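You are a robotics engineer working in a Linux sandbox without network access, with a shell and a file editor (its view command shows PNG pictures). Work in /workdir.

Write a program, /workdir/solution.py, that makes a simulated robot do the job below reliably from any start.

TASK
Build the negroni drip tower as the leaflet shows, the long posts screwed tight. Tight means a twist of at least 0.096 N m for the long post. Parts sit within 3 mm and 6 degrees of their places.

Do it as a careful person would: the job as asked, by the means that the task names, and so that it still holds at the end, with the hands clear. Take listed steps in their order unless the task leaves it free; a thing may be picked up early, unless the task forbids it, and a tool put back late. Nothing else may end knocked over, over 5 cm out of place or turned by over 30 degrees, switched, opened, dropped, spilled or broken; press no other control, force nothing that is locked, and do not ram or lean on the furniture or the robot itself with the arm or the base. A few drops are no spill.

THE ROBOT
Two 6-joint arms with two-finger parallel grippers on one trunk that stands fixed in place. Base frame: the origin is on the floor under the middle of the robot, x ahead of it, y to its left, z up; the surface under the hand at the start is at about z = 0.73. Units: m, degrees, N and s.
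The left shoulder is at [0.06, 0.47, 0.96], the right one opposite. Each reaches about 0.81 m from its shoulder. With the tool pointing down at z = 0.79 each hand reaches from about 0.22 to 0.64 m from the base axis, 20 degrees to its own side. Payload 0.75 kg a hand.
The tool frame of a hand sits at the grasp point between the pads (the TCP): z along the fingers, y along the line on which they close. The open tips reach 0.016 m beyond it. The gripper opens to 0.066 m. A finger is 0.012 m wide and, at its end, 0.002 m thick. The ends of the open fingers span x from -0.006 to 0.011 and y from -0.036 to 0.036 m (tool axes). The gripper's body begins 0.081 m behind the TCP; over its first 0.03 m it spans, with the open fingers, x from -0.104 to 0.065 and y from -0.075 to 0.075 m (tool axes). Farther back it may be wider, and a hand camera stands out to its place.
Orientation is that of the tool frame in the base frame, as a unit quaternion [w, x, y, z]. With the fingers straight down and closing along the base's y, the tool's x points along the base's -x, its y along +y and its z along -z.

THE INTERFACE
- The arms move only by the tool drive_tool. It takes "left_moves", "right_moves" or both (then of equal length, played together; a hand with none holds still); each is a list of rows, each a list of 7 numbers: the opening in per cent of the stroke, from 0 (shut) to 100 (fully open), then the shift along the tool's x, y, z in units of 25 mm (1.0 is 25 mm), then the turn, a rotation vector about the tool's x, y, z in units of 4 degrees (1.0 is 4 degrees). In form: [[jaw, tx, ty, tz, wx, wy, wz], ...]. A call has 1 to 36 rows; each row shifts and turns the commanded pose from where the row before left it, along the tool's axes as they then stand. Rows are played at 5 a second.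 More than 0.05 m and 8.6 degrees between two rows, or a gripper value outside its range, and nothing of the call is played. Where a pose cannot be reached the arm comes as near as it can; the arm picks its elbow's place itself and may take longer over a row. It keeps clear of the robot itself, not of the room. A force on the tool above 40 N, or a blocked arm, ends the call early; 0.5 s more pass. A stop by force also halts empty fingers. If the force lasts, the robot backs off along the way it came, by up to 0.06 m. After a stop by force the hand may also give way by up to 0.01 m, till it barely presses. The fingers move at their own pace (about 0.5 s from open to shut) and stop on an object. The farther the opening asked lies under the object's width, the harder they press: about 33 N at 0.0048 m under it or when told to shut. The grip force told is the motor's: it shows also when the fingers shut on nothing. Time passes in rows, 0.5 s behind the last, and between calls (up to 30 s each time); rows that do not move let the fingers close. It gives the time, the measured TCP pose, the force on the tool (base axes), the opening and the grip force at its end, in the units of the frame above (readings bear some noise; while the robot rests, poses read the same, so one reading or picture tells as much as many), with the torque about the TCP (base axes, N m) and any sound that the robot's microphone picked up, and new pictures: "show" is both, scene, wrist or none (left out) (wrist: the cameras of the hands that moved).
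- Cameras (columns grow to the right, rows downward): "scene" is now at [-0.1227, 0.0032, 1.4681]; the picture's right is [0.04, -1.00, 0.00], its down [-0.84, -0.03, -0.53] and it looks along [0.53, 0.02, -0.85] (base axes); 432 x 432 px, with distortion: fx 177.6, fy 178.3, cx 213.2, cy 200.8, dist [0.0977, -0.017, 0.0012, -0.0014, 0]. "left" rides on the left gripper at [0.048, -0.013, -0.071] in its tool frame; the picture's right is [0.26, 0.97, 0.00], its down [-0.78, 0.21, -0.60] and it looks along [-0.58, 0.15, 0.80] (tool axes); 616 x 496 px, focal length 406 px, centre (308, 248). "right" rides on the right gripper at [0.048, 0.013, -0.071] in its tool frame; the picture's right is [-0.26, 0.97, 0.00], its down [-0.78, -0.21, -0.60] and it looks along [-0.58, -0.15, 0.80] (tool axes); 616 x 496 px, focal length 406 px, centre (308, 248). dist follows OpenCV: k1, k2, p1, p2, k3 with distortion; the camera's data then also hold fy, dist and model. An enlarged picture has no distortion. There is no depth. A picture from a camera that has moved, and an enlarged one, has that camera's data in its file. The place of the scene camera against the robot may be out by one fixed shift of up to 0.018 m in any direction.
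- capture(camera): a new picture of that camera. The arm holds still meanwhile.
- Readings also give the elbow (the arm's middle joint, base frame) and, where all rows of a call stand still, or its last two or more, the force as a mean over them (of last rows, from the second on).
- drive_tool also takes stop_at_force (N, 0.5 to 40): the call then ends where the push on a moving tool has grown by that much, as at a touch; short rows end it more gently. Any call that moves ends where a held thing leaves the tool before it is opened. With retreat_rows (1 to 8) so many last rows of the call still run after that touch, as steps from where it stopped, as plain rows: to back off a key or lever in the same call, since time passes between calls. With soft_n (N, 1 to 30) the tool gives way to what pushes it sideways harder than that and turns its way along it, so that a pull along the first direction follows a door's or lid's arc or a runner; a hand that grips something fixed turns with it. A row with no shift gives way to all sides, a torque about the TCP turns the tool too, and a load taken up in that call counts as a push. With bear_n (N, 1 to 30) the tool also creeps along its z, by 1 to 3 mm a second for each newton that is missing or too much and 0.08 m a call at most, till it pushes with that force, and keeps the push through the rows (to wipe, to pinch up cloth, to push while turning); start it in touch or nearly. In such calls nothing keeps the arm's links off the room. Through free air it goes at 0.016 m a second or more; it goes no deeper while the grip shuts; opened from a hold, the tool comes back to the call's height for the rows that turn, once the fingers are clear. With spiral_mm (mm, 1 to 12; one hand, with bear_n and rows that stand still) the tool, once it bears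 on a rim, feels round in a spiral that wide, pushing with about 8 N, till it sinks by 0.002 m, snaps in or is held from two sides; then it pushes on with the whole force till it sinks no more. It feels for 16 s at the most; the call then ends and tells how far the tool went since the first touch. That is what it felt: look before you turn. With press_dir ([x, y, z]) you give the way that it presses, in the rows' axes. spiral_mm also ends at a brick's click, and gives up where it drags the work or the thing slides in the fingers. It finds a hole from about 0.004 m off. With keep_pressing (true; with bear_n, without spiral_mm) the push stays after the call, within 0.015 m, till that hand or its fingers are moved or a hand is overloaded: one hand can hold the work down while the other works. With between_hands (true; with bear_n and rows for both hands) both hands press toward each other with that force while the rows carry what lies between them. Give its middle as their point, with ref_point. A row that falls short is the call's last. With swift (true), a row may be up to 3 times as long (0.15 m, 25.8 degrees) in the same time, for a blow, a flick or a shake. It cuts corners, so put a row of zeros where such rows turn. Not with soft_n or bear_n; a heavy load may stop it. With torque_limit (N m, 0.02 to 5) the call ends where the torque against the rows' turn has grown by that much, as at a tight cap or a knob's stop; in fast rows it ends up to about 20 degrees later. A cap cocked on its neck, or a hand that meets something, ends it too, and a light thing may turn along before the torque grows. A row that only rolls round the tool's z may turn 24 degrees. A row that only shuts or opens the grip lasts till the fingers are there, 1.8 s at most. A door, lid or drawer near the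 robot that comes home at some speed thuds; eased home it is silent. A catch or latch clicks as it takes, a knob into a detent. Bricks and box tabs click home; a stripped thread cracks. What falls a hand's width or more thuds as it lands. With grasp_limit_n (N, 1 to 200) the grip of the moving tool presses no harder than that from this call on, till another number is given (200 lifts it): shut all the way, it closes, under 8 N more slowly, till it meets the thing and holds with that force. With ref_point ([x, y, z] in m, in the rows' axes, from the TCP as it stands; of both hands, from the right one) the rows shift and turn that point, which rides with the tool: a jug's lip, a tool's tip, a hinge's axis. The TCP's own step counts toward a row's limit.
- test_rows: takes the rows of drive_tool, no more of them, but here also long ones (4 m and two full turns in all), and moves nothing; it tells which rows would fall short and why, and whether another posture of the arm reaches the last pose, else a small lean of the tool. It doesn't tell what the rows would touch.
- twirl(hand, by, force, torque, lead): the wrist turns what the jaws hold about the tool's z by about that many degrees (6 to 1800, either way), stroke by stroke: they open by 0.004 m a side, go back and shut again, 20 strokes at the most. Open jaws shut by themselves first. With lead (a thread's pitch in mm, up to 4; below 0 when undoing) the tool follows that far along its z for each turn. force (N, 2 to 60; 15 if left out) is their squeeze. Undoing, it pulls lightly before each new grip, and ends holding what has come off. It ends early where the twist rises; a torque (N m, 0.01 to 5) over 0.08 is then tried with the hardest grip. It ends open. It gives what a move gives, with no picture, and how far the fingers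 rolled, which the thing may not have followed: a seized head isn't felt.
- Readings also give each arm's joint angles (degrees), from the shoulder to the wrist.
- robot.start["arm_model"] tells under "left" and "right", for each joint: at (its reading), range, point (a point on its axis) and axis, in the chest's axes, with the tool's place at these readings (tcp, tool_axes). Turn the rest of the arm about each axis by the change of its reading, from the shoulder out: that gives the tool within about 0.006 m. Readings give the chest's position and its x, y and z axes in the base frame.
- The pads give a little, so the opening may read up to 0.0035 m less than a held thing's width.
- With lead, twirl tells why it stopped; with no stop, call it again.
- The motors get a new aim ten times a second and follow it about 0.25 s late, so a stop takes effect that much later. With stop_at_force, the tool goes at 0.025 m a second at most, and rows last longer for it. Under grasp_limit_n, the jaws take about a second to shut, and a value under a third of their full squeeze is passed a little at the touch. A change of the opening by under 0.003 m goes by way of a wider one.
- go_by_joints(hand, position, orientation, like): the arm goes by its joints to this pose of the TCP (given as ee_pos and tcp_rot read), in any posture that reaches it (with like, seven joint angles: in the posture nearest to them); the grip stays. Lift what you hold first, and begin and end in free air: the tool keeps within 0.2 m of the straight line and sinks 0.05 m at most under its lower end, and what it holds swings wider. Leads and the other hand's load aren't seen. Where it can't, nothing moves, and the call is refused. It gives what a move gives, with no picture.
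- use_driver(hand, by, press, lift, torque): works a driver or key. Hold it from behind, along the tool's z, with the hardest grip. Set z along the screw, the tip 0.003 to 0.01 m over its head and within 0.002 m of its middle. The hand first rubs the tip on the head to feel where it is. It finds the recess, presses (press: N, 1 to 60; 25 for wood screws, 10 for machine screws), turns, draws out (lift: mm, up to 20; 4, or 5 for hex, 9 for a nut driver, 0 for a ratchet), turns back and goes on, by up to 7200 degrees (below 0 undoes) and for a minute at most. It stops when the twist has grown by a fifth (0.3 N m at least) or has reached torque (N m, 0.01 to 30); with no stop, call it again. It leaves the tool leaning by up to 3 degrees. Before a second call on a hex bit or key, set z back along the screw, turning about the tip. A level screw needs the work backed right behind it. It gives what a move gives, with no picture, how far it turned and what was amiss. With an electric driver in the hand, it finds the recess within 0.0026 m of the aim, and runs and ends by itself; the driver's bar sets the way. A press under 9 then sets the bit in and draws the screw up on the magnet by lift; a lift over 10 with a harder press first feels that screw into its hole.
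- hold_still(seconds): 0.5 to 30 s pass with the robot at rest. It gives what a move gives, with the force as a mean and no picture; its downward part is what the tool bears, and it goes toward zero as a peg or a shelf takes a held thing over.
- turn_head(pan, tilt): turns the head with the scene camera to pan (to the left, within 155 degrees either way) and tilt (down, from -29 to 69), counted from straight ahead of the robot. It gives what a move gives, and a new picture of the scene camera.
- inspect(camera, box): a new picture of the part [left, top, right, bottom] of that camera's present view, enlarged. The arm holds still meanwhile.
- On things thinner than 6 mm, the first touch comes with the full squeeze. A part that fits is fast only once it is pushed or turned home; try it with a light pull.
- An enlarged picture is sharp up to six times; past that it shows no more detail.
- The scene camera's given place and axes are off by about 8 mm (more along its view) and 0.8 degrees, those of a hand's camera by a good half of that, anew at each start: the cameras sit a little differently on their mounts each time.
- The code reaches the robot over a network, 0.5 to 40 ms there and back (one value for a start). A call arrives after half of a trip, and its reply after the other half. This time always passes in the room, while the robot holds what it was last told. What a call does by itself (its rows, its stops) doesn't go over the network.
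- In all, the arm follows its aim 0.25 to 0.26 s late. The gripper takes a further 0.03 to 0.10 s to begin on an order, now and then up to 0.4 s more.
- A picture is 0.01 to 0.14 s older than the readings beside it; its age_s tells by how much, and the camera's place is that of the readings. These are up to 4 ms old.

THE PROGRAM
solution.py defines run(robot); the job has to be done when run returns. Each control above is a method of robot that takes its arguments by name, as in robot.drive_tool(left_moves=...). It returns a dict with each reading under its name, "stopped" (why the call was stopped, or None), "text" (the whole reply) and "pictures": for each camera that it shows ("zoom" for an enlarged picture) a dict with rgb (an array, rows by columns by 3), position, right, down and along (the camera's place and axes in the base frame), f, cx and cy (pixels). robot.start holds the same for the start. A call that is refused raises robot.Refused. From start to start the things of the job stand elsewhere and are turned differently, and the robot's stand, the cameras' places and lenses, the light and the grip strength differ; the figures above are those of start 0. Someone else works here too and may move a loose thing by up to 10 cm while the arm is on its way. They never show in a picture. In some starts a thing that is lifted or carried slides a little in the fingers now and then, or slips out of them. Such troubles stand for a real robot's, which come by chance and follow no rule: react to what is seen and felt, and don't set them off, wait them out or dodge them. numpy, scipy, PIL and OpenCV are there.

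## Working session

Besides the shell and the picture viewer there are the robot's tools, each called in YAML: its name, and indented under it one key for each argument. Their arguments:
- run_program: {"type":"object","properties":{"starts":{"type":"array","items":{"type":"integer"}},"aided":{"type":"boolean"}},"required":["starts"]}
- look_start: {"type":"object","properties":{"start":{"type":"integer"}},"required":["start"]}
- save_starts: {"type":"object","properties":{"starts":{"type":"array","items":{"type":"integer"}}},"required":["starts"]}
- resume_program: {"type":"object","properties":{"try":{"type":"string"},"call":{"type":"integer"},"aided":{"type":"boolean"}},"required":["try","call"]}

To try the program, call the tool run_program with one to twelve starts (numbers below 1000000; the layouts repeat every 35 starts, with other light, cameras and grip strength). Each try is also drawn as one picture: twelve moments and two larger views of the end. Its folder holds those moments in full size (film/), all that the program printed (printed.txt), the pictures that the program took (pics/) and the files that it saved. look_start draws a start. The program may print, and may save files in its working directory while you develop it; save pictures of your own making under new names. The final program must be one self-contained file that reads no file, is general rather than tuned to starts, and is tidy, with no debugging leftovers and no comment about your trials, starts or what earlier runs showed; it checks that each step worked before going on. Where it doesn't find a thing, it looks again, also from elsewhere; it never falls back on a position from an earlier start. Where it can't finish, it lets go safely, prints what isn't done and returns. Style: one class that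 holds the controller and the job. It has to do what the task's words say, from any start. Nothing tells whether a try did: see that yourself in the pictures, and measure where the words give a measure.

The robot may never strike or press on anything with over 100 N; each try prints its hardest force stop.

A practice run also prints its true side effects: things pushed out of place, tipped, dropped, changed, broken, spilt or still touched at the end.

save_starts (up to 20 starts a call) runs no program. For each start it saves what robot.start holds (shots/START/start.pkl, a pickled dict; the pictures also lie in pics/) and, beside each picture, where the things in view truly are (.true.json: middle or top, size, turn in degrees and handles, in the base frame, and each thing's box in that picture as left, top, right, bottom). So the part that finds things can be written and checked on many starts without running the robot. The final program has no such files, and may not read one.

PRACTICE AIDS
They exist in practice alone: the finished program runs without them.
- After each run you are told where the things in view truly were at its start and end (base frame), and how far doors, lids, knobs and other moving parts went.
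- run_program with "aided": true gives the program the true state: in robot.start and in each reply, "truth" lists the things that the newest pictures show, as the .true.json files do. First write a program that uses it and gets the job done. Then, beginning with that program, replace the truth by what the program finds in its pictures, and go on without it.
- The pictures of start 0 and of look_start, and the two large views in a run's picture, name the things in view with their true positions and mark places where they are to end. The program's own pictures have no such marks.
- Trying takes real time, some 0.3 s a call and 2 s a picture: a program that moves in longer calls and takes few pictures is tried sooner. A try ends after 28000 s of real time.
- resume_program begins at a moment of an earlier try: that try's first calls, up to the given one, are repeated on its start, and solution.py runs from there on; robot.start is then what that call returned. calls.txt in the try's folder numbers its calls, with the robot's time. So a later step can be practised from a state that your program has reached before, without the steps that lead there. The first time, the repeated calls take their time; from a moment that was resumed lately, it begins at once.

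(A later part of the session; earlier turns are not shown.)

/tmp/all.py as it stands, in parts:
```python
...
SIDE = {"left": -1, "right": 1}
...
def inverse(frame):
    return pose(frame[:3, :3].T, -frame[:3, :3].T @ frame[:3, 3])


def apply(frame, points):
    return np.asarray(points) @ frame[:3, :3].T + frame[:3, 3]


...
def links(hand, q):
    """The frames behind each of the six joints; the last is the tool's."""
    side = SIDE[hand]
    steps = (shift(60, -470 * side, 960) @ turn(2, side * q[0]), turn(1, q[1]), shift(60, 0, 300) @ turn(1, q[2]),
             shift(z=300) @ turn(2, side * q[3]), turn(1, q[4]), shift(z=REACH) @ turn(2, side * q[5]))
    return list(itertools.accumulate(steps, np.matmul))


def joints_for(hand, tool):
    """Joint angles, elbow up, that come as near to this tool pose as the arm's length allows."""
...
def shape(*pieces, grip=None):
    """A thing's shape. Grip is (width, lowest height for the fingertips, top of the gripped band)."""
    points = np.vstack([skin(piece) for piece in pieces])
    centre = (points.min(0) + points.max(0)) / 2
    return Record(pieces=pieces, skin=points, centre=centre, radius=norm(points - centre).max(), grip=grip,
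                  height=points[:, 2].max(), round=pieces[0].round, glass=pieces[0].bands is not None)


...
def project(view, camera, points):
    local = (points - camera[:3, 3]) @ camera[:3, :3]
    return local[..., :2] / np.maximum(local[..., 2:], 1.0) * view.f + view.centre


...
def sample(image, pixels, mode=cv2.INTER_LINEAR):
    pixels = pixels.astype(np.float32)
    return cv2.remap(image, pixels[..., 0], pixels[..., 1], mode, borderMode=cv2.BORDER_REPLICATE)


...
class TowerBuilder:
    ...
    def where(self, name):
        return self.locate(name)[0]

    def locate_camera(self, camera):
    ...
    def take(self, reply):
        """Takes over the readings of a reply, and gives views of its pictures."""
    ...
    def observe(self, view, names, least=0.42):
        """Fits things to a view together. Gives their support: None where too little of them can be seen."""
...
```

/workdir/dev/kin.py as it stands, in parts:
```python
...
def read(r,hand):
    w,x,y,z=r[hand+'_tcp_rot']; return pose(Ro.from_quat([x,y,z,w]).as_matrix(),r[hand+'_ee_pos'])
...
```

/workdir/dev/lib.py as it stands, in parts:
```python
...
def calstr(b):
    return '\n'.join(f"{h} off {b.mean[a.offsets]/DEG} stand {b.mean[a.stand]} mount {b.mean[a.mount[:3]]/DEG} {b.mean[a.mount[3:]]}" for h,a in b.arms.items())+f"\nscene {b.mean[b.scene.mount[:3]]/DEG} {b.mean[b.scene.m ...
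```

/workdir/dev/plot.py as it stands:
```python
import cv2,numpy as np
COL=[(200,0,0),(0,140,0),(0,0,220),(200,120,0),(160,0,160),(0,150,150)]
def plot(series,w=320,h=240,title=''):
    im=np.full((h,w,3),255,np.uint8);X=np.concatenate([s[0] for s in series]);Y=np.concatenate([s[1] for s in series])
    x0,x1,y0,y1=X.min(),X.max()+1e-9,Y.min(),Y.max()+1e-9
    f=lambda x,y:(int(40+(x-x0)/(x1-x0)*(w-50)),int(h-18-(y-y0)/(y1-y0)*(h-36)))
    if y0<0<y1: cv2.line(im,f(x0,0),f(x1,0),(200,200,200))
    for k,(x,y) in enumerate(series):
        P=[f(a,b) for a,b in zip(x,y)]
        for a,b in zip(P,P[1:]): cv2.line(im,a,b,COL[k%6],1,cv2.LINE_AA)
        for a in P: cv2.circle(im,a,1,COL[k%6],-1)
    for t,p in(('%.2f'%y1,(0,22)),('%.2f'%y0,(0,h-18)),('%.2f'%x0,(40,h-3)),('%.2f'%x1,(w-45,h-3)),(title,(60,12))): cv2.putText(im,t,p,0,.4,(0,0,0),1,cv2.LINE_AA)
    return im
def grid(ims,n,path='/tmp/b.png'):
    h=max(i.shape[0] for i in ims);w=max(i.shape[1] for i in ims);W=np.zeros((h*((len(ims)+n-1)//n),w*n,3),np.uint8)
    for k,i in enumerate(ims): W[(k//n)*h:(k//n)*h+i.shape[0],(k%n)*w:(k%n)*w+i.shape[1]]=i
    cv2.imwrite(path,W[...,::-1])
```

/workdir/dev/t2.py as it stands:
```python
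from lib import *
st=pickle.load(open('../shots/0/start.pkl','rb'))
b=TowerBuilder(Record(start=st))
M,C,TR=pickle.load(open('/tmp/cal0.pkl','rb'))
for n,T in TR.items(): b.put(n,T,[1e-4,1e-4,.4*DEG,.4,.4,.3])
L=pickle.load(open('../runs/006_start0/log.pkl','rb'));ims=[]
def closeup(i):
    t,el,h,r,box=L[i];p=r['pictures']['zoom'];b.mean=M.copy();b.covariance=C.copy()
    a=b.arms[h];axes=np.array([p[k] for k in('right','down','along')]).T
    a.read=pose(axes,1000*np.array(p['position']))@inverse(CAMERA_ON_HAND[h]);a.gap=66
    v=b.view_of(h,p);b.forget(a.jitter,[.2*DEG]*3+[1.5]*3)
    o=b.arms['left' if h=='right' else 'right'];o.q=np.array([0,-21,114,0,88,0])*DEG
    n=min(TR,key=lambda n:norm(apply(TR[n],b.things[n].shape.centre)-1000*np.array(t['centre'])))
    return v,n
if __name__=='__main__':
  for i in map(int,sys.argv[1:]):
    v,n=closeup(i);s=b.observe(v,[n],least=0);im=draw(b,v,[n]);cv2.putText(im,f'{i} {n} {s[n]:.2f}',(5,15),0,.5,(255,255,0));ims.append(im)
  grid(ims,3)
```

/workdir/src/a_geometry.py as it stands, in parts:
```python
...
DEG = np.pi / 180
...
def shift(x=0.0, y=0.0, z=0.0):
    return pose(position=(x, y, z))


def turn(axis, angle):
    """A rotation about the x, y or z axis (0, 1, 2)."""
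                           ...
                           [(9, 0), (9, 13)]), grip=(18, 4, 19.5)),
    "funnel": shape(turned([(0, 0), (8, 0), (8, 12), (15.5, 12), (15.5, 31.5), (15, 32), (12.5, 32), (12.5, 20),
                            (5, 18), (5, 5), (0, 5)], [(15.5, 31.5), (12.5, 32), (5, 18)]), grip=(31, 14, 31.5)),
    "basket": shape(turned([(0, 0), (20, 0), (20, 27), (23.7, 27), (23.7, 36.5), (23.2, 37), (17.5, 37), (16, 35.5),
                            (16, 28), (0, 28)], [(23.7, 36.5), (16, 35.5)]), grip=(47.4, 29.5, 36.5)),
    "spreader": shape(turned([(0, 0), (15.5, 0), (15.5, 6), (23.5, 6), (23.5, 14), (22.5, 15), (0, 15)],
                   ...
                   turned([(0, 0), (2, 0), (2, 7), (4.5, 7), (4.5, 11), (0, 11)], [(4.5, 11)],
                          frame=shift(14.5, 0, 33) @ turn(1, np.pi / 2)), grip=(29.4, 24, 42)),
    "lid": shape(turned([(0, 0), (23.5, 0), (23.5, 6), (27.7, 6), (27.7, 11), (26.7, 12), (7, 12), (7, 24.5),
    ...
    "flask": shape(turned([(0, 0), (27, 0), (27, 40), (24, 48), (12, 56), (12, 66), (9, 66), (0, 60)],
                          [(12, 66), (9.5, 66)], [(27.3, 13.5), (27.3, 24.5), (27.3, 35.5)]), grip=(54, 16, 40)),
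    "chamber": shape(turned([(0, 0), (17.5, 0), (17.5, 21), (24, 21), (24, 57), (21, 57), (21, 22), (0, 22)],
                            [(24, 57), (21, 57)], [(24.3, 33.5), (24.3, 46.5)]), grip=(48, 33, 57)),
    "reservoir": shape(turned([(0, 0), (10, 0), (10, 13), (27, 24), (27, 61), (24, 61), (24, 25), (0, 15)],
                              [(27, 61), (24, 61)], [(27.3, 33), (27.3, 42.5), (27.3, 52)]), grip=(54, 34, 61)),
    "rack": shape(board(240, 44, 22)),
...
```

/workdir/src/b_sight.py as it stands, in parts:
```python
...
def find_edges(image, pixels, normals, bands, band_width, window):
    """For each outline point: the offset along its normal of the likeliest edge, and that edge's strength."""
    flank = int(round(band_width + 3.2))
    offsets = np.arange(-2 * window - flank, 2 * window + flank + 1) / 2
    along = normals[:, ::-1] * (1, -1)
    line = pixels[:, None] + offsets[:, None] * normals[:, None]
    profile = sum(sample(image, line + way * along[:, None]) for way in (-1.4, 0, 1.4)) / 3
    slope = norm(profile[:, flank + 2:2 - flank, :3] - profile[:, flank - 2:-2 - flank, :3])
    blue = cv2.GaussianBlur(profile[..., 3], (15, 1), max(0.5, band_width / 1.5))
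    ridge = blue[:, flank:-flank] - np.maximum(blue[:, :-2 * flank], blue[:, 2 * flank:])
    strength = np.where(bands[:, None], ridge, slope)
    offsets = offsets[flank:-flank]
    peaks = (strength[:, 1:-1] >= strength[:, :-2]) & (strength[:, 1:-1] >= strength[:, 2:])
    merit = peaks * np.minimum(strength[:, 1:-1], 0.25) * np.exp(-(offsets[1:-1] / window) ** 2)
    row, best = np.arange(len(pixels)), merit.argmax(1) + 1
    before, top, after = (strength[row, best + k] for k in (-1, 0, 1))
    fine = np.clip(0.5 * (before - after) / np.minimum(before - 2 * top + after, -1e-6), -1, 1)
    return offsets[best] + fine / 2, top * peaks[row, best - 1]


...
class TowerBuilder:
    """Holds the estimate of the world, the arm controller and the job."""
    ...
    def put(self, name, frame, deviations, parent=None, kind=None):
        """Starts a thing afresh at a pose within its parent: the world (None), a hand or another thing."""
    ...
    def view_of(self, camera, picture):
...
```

View /tmp/b.png

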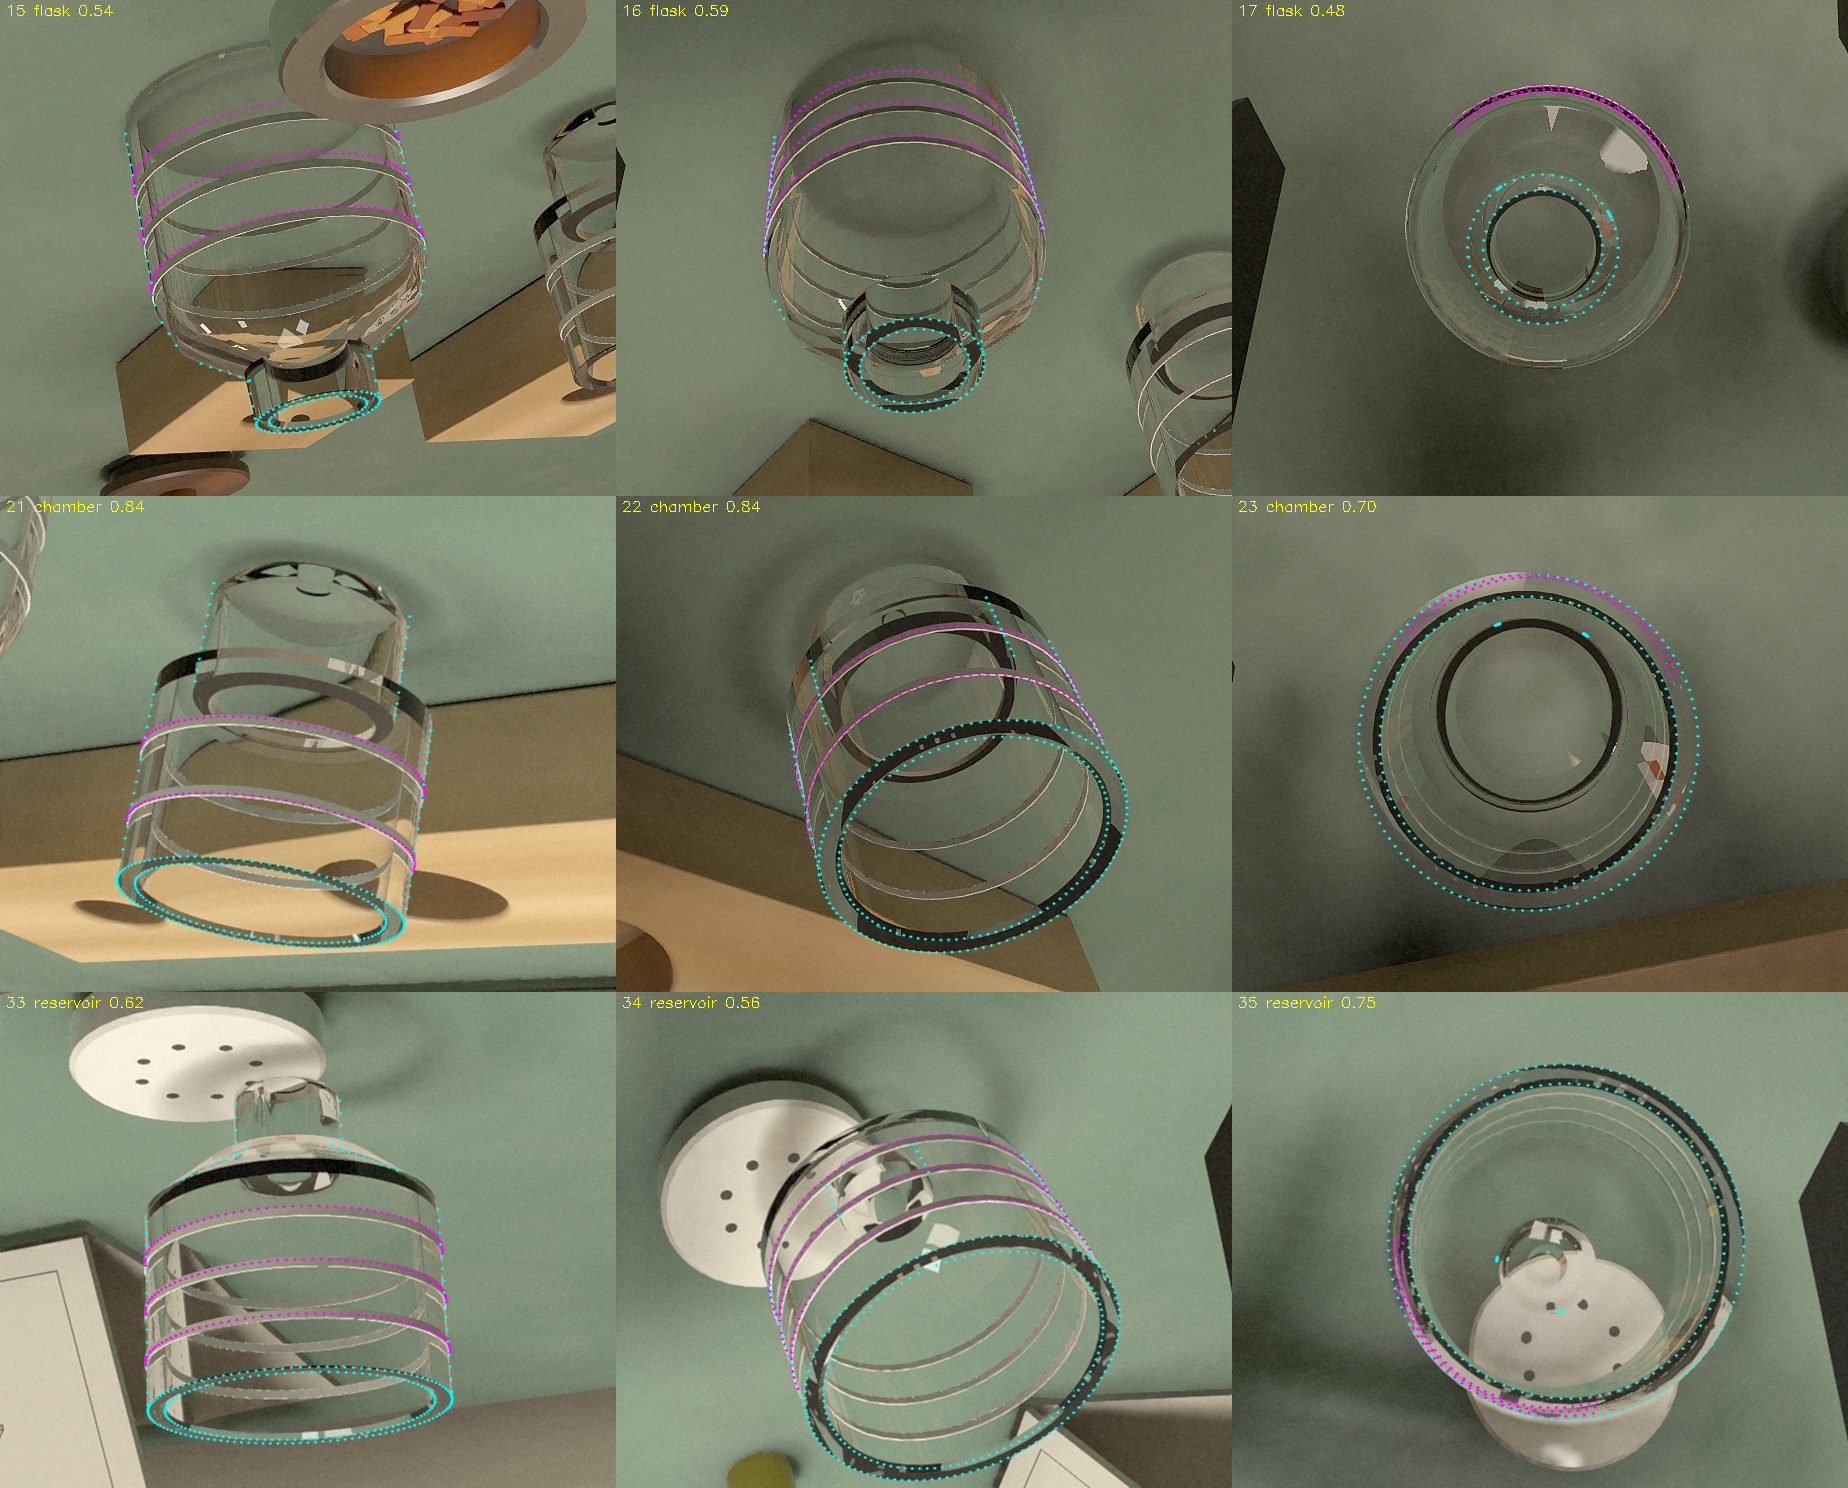

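```bash
cd /workdir/dev && cat > t3.py <<'E'
from t2 import *
from scipy.signal import find_peaks
for i in (15,16,21,22,33,34):
    v,n=closeup(i);pc=b.things[n].shape.pieces[0];bands=pc.bands;pc.bands=[]
    b.observe(v,[n],least=0);pc.bands=bands
    F=b.where(n);Cm=b.locate_camera(v.camera)[0];e=apply(inverse(F),Cm[:3,3]);a=np.arctan2(e[1],e[0])+np.linspace(-.9,.9,60)
    r=bands[0][0]-.1;zs=np.arange(8,55,.1)
    P=np.stack([r*np.cos(a)+0*zs[:,None],r*np.sin(a)+0*zs[:,None],0*a+zs[:,None]],-1)
    g=np.median(sample(v.image,project(v,Cm,apply(F,P)))[...,3],1);g=cv2.GaussianBlur(g[:,None],(1,9),2)[:,0]-cv2.blur(g[:,None],(1,41))[:,0]
    print(i,n,[(round(zs[k],1),round(float(g[k]),2)) for k in find_peaks(g,height=.08)[0]])
E
python3 t3.py; python3 t2.py 6 7 18 19 24 25 30 31 32 36 37 27
```

```text
15 flask [(np.float64(17.7), 0.18), (np.float64(25.3), 0.12), (np.float64(27.7), 0.19), (np.float64(35.2), 0.08), (np.float64(37.6), 0.17), (np.float64(45.8), 0.1), (np.float64(53.5), 0.09)]
16 flask [(np.float64(15.3), 0.14), (np.float64(17.9), 0.33), (np.float64(25.2), 0.15), (np.float64(27.8), 0.35), (np.float64(35.2), 0.12), (np.float64(37.7), 0.4)]
21 chamber [(np.float64(20.8), 0.08), (np.float64(25.1), 0.18), (np.float64(28.9), 0.09), (np.float64(33.7), 0.12), (np.float64(34.8), 0.31), (np.float64(45.6), 0.21), (np.float64(46.8), 0.35), (np.float64(49.2), 0.19)]
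22 chamber [(np.float64(20.7), 0.09), (np.float64(23.9), 0.13), (np.float64(26.3), 0.24), (np.float64(28.7), 0.14), (np.float64(33.2), 0.12), (np.float64(34.6), 0.36), (np.float64(46.6), 0.33)]
33 reservoir [(np.float64(10.2), 0.11), (np.float64(24.1), 0.73), (np.float64(27.7), 0.64), (np.float64(34.9), 0.21), (np.float64(43.9), 0.21), (np.float64(52.8), 0.2)]
34 reservoir [(np.float64(23.5), 0.36), (np.float64(28.7), 0.17), (np.float64(31.9), 0.14), (np.float64(34.5), 0.33), (np.float64(40.8), 0.08), (np.float64(43.5), 0.34), (np.float64(52.6), 0.36)]
```

View /tmp/b.png

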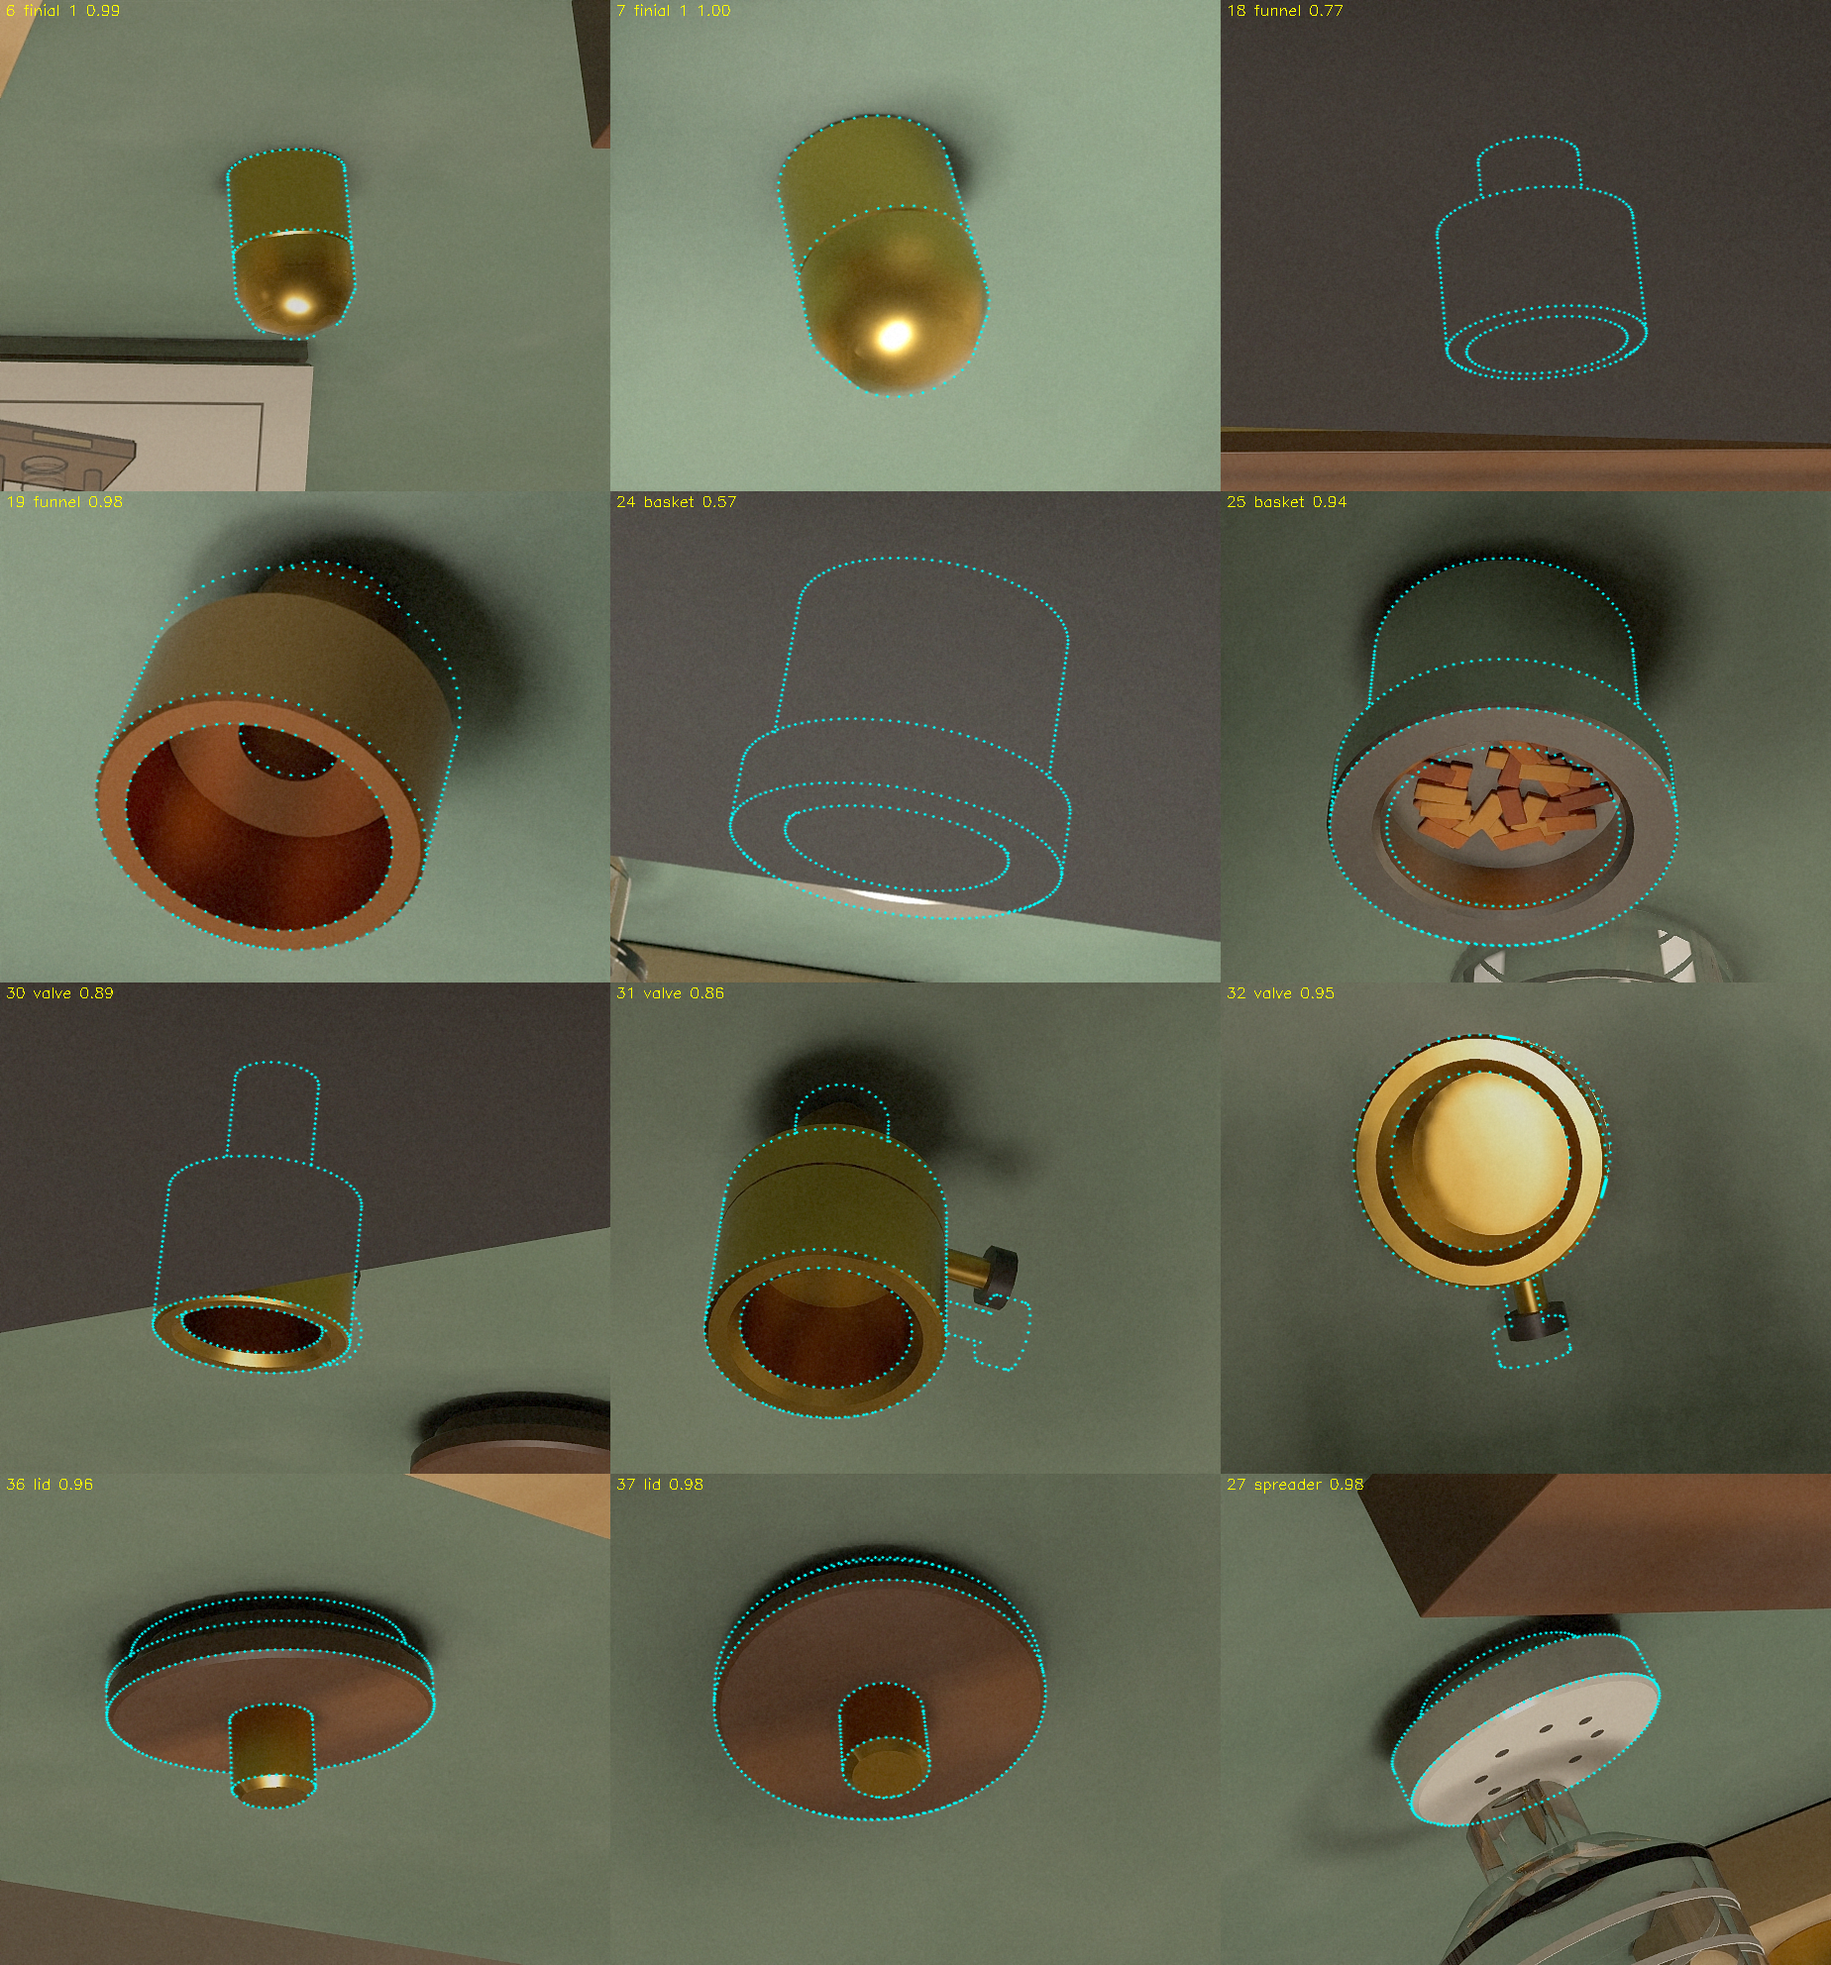

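```bash
cd /workdir && python3 - <<'E'
import re
s=open('src/a_geometry.py').read()
s=s.replace('[(27.3, 13.5), (27.3, 24.5), (27.3, 35.5)]','[(27.2, 17.6), (27.2, 27.6), (27.2, 37.6)]')
s=s.replace('[(24.3, 33.5), (24.3, 46.5)]','[(24.2, 34.5), (24.2, 46.5)]')
s=s.replace('[(27.3, 33), (27.3, 42.5), (27.3, 52)]','[(27.2, 34.5), (27.2, 43.5), (27.2, 52.5)]')
s=s.replace('(8, 0), (8, 12), (15.5, 12)','(8, 0), (8, 15), (15.5, 15)').replace('grip=(31, 14, 31.5)','grip=(31, 17, 31.5)')
s=s.replace('[(23.7, 36.5), (16, 35.5)]','[(23.7, 36.5), (17.5, 37)]')
s=s.replace('shift(14.5, 0, 33)','shift(14.5, 0, 24)')
open('src/a_geometry.py','w').write(s)
s=open('src/b_sight.py').read()
s=s.replace("""    strength = np.where(bands[:, None], ridge, slope)
""","""    noise = np.percentile(slope, 25, axis=1, keepdims=True)
    strength = np.where(bands[:, None], ridge, slope) - np.minimum(noise, 1.5 * np.median(noise)) + 0.012
""")
open('src/b_sight.py','w').write(s)
E
cd dev && cat > t4.py <<'E'
from lib import *
st=pickle.load(open('../shots/0/start.pkl','rb'))
b=TowerBuilder(Record(start=st))
M,C,TR=pickle.load(open('/tmp/cal0.pkl','rb'))
for n,T in TR.items(): b.put(n,T,[1e-4,1e-4,.4*DEG,.4,.4,.3])
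for h,a in b.arms.items(): a.q=np.array([0,-21,114,0,88,0])*DEG
V=[]
for f in sorted(glob.glob('../runs/003_start0/pics/*zoom.png')):
    j=json.load(open(f[:-3]+'json'));j['rgb']=cv2.imread(f)[...,::-1].copy()
    V.append((j,b.view_of('scene',j)))
print({k:v for k,v in V[1][0].items() if k!='rgb'})
for k in (5,3,4,2,1,6,7,9,10):
    b.view_of('scene',V[k][0]);s=b.observe(V[k][1],list(TR));print(k,{k[:9]:round(float(x),2) for k,x in s.items() if x is not None})
print(calstr(b))
def bp(k,u,v,z):
    b.view_of('scene',V[k][0]);Cm=b.locate_camera('scene')[0];w=V[k][1]
    d=Cm[:3,:3]@np.r_[(np.array([u%432,v%432])-w.centre)/w.f,1];return Cm[:3,3]+d*(z-Cm[2,3])/d[2]
R=np.array([bp(2,1084,229,752),bp(2,1117,289,752),bp(4,290,577,752),bp(4,255,536,752)]);print('rack',apply(inverse(shift(614,333.3)@turn(2,-54.4*DEG)),R))
for z in (754,756,758,760):
  print('long',z,np.array([bp(8,135,1090,z),bp(8,138,1167,z),bp(10,1086,1172,z),bp(10,1062,1094,z),bp(10,1084,1195,730),bp(8,186,1128,z),bp(8,295,1128,z),bp(10,1008,1131,z)])[:,:2].round(1).tolist())
  print('small',z,np.array([bp(9,484,948,z),bp(9,579,948,z),bp(9,604,1029,z),bp(9,506,1029,z),bp(9,597,1054,730),bp(9,542,987,z)])[:,:2].round(1).tolist())
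print('rest',apply(inverse(shift(395,360)@turn(2,-74*DEG)),np.array([bp(1,723,322,744),bp(1,748,319,744),bp(3,1417,280,744),bp(3,1441,277,744),bp(1,760,185,744),bp(1,756,205,744)])))
print('leaf',bp(0,47,332,730),bp(0,413,329,730),[ (z,bp(0,45,64,z).round(),bp(0,429,62,z).round()) for z in(880,900,920,940,960)])
E
python3 t4.py; python3 t2.py 18 19 31 32 16 22 3 4 39
```

```text
{'position': [-0.1002, 0.0, 1.4978], 'right': [0.0006, -1.0, 0.0], 'down': [-0.6437, -0.0004, -0.7653], 'along': [0.7653, 0.0004, -0.6437], 'f': 1416.1, 'cx': 958.6, 'cy': -243.8, 'age_s': 0.046}
5 {'base': 0.88, 'funnel': 0.87, 'basket': 0.75, 'finial 2': 0.61}
3 {'base': 0.91, 'dark shel': 0.81, 'pale shel': 0.86, 'finial 2': 0.59}
4 {'base': 0.98, 'short pos': 0.91, 'pale shel': 0.88, 'reservoir': 0.61, 'long post': 0.88}
2 {'short pos': 0.96, 'pale shel': 0.85, 'long post': 0.87}
1 {'dark shel': 0.73, 'pale shel': 0.85}
6 {'base': 0.91, 'finial 1': 0.63, 'spreader': 0.92, 'reservoir': 0.66}
7 {'flask': 0.45, 'chamber': 0.6, 'basket': 0.52}
9 {'valve': 0.67, 'lid': 0.7}
10 {'chamber': 0.51, 'lid': 0.69}
left off [0. 0. 0. 0. 0. 0.] stand [0. 0. 0.] mount [0. 0. 0.] [0. 0. 0.]
right off [0. 0. 0. 0. 0. 0.] stand [0. 0. 0.] mount [0. 0. 0.] [0. 0. 0.]
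scene [ 0.15 -0.27 -0.45] [-9.01  1.09  7.51]
rack [[-114.21   30.27  752.  ]
 [-112.3   -37.44  752.  ]
 [ 117.4   -29.04  752.  ]
 [ 115.58   28.14  752.  ]]
long 754 [[577.7, -72.1], [507.7, -70.2], [507.4, -311.4], [577.4, -312.3], [507.0, -315.4], [542.6, -105.7], [543.5, -181.7], [542.7, -266.6]]
small 754 [[461.6, -252.2], [462.3, -312.8], [402.7, -311.9], [402.0, -252.6], [401.0, -313.1], [432.5, -281.9]]
long 756 [[575.8, -71.9], [506.1, -70.0], [505.7, -310.5], [575.6, -311.4], [507.0, -315.4], [540.9, -105.4], [541.8, -181.2], [540.9, -265.8]]
small 756 [[460.1, -251.5], [460.8, -311.9], [401.3, -311.1], [400.7, -251.9], [401.0, -313.1], [431.0, -281.1]]
long 758 [[574.0, -71.7], [504.5, -69.8], [504.1, -309.7], [573.8, -310.6], [507.0, -315.4], [539.1, -105.1], [540.0, -180.7], [539.2, -265.1]]
small 758 [[458.6, -250.8], [459.3, -311.0], [400.0, -310.2], [399.3, -251.2], [401.0, -313.1], [429.6, -280.3]]
long 760 [[572.2, -71.5], [502.8, -69.6], [502.5, -308.8], [572.0, -309.7], [507.0, -315.4], [537.4, -104.8], [538.3, -180.1], [537.5, -264.4]]
small 760 [[457.1, -250.1], [457.8, -310.1], [398.6, -309.3], [398.0, -250.5], [401.0, -313.1], [428.2, -279.5]]
rest [[-45.9  -82.23 744.  ]
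 [-32.63 -84.05 744.  ]
 [ 34.47 -82.73 744.  ]
 [ 47.76 -84.46 744.  ]
 [-31.47   4.19 744.  ]
 [-32.93  -9.55 744.  ]]
leaf [689.78  15.55 730.  ] [ 700.   -407.98  730.  ] [(880, array([1050.,   22.,  880.]), array([1063., -496.,  880.])), (900, array([1012.,   22.,  900.]), array([1025., -479.,  900.])), (920, array([975.,  21., 920.]), array([ 988., -463.,  920.])), (940, array([938.,  21., 940.]), array([ 950., -446.,  940.])), (960, array([900.,  21., 960.]), array([ 912., -430.,  960.]))]
```

View /tmp/b.png

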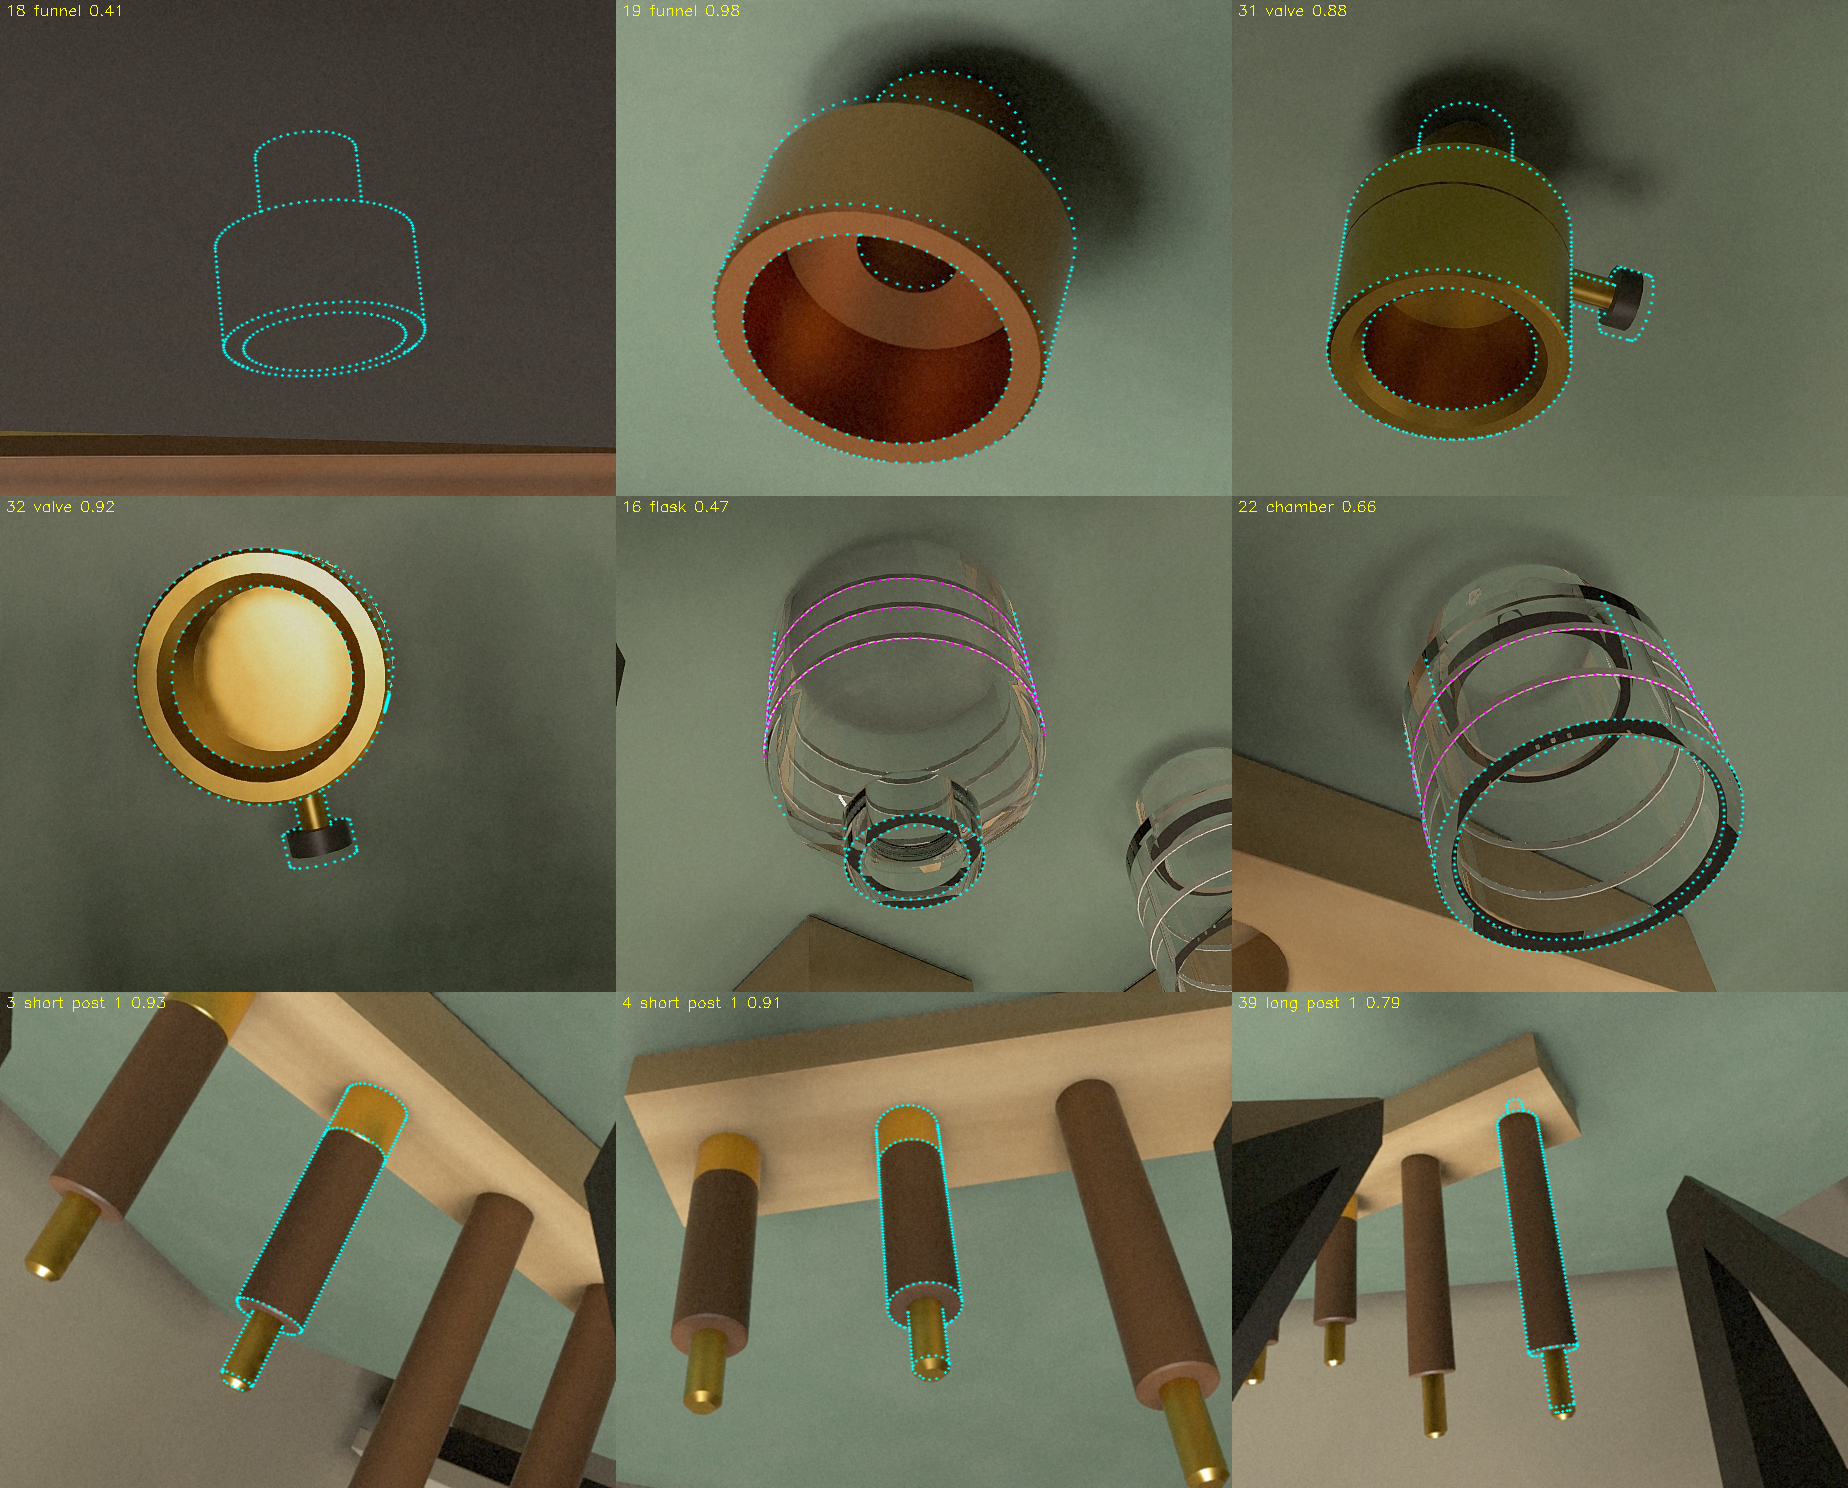

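```bash
cd /workdir
cat dev/e2.py; cd dev; cat > fr3.py <<'E'
from lib import *
for s in (0,5):
    L=pickle.load(open(f'../runs/005_start{s}/log.pkl','rb'));print(len(L),L[0][:2],type(L[0][2]))
    r=L[0][3];print(r['text'])
E
python3 fr3.py
```

```text
def strip(r): return {k:v for k,v in r.items() if k not in('pictures','text','arm_model')}
def run(robot):
    r=robot.start; log=[]
    for h in SG:
        r=robot.go_by_joints(hand=h,position=[0.30,-SG[h]*0.45,1.05],orientation=[0,0,1,0])
    for k,(p,tilt) in enumerate((([0.32,0.07,0.95],0),([0.36,0.06,1.05],20),([0.30,0.35,0.90],0))):
        C={};Q={}
        for h in SG:
            s=SG[h];P=np.array(p)*[1,-s,1]
            if k<2: P[1]+=-s*0.04;P[0]+=0.04
            az=np.degrees(np.arctan2(P[1]+s*0.47,P[0]-0.06))
            C[h]=tool(P,az,tilt,0);Q[h]=ik(h,C[h])
            r=robot.go_by_joints(hand=h,position=list(P),orientation=quat(C[h]))
        seq=list(np.arange(1,9)*.25)+[2,2]+list(2-np.arange(1,15)*.25)+[-1.5,-1.5]+list(-1.5+np.arange(1,11)*.25)+[-1,-1,-1,1,1,1,0.5,0.5,0.5]
        for a in seq:
            N={h:fk(h,Q[h]+np.radians(a)*np.array([.5,1,-1,1,1,1])) for h in SG}
            R={h:rows(C[h],N[h],100,step=.05,ang=8.5) for h in SG}
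            r=robot.drive_tool(left_moves=R['left'],right_moves=R['right']);C=N
            log.append((k,a,dict(C),strip(r)))
    pickle.dump(log,open('log.pkl','wb'))
135 (0, np.float64(0.25)) <class 'dict'>Traceback (most recent call last):
  File "/workdir/dev/fr3.py", line 4, in <module>
    r=L[0][3];print(r['text'])
                    ~^^^^^^^^
KeyError: 'text'
```

```bash
cd /workdir/dev; cat > fr3.py <<'E'
from lib import *
rows=[]
for s in (0,5):
    L=pickle.load(open(f'../runs/005_start{s}/log.pkl','rb'))
    b=TowerBuilder(Record(start=pickle.load(open(f'../shots/{s}/start.pkl','rb'))))
    for h in SIDE:
      for k in range(3):
        E=[];A=[]
        for kk,a,C,r in L:
            if kk!=k: continue
            b.take(r);T=C[h].copy();T[:3,3]*=1000;E.append((b.arms[h].q-joints_for(h,T))/DEG);A.append(a)
        E=np.array(E);q=b.arms[h].q;F=links(h,q);rad=[np.hypot(*(f[:2,3]-F[0][:2,3])) for f in (F[2],F[3],F[5])]
        up=E[[5,6,7,33,34,35]];dn=E[[20,21,22,23]]
        print(s,h[0],k,np.round(rad),'a+',up.mean(0),'a-',dn.mean(0),'sd',np.sqrt((up.var(0)+dn.var(0))/2))
        if s==0 and h=='left' and k==0: print(np.c_[A,E][:26])
E
python3 fr3.py
```

```text
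0 l 0 [180. 473. 466.] a+ [-0.17  0.25  0.98 -0.06 -0.25 -0.29] a- [ 0.07  1.83  0.07  0.4   0.3  -0.04] sd [0.07 0.11 0.16 0.09 0.2  0.19]
[[ 0.25 -0.03  0.21  1.04 -0.18 -0.01 -0.14]
 [ 0.5  -0.06  0.18  0.95 -0.16 -0.14  0.11]
 [ 0.75 -0.14  0.3   1.04  0.06 -0.43 -0.04]
 [ 1.   -0.13  0.09  1.27 -0.19 -0.7  -0.3 ]
 [ 1.25 -0.09  0.38  0.77 -0.23 -0.09 -0.27]
 [ 1.5  -0.22  0.26  1.02  0.1  -0.36 -0.18]
 [ 1.75 -0.21  0.16  1.19 -0.2  -0.52 -0.39]
 [ 2.   -0.22  0.35  0.77 -0.14  0.07 -0.57]
 [ 2.   -0.21  0.4   0.7  -0.14  0.1  -0.56]
 [ 2.   -0.2   0.41  0.66 -0.14  0.12 -0.55]
 [ 1.75 -0.07  0.57  0.56  0.01  0.1  -0.28]
 [ 1.5   0.04  0.83  0.31  0.26  0.34 -0.04]
 [ 1.25  0.09  1.08  0.06  0.35  0.54  0.27]
 [ 1.    0.04  1.36  0.19  0.38 -0.02 -0.1 ]
 [ 0.75  0.13  1.64 -0.06  0.15  0.3  -0.04]
 [ 0.5   0.26  1.87  0.02  0.14  0.23  0.27]
 [ 0.25  0.1   1.95 -0.15  0.32  0.47 -0.01]
 [ 0.    0.2   1.83  0.12 -0.    0.21 -0.02]
 [-0.25  0.08  1.88  0.09  0.2   0.08  0.1 ]
 [-0.5   0.18  1.92 -0.17  0.29  0.48  0.25]
 [-0.75  0.12  2.02 -0.13  0.37  0.54 -0.16]
 [-1.    0.01  1.69  0.34  0.43 -0.02 -0.09]
 [-1.25  0.15  1.68  0.14  0.32  0.21  0.1 ]
 [-1.5  -0.    1.91 -0.06  0.46  0.47 -0.  ]
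 [-1.5  -0.01  1.89 -0.06  0.46  0.49 -0.01]
 [-1.5   0.05  1.85 -0.    0.31  0.43  0.09]]
0 l 1 [141. 441. 503.] a+ [-0.09  0.31  0.86 -0.16 -0.05 -0.11] a- [ 0.23  1.98 -0.2   0.08  0.55  0.19] sd [0.07 0.11 0.15 0.14 0.13 0.16]
0 l 2 [ 25. 272. 265.] a+ [-0.13  0.12  0.86 -0.27 -0.31 -0.07] a- [0.1  0.84 0.02 0.15 0.21 0.06] sd [0.08 0.08 0.08 0.13 0.1  0.13]
0 r 0 [181. 473. 467.] a+ [-0.14  0.27  1.04 -0.13 -0.32 -0.19] a- [0.1  1.73 0.07 0.19 0.3  0.01] sd [0.06 0.12 0.09 0.08 0.11 0.16]
0 r 1 [141. 441. 502.] a+ [-0.16  0.29  0.94 -0.19 -0.17 -0.16] a- [ 0.24  1.58  0.36 -0.03  0.11  0.3 ] sd [0.07 0.13 0.19 0.13 0.17 0.17]
0 r 2 [ 24. 272. 267.] a+ [-0.17  0.1   0.92 -0.29 -0.26 -0.09] a- [ 0.11  0.96 -0.04  0.15  0.27  0.01] sd [0.11 0.12 0.11 0.17 0.16 0.21]
5 l 0 [181. 473. 466.] a+ [-0.4   0.09  1.19 -0.1  -0.36  0.21] a- [ 0.09  1.86  0.17  0.32  0.07 -0.03] sd [0.19 0.12 0.13 0.13 0.1  0.32]
5 l 1 [140. 440. 503.] a+ [-0.13  0.33  0.85 -0.22 -0.05 -0.17] a- [0.13 1.79 0.15 0.17 0.18 0.17] sd [0.04 0.08 0.11 0.1  0.12 0.19]
5 l 2 [ 25. 272. 267.] a+ [-0.08  0.06  0.84 -0.28 -0.2  -0.01] a- [ 0.04  1.09 -0.06  0.34  0.21 -0.16] sd [0.08 0.09 0.09 0.14 0.16 0.13]
5 r 0 [181. 473. 467.] a+ [-0.37  0.12  1.09 -0.12 -0.32  0.14] a- [ 0.13  1.98 -0.04  0.26  0.38 -0.05] sd [0.19 0.09 0.14 0.14 0.15 0.24]
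5 r 1 [140. 440. 502.] a+ [-0.13  0.35  0.72 -0.16 -0.06 -0.11] a- [ 0.04  1.85  0.03  0.27  0.43 -0.03] sd [0.07 0.15 0.2  0.19 0.18 0.19]
5 r 2 [ 24. 271. 266.] a+ [-0.07  0.05  0.82 -0.32 -0.25 -0.02] a- [ 0.07  1.14 -0.06  0.21  0.33  0.03] sd [0.07 0.08 0.1  0.11 0.13 0.13]
```

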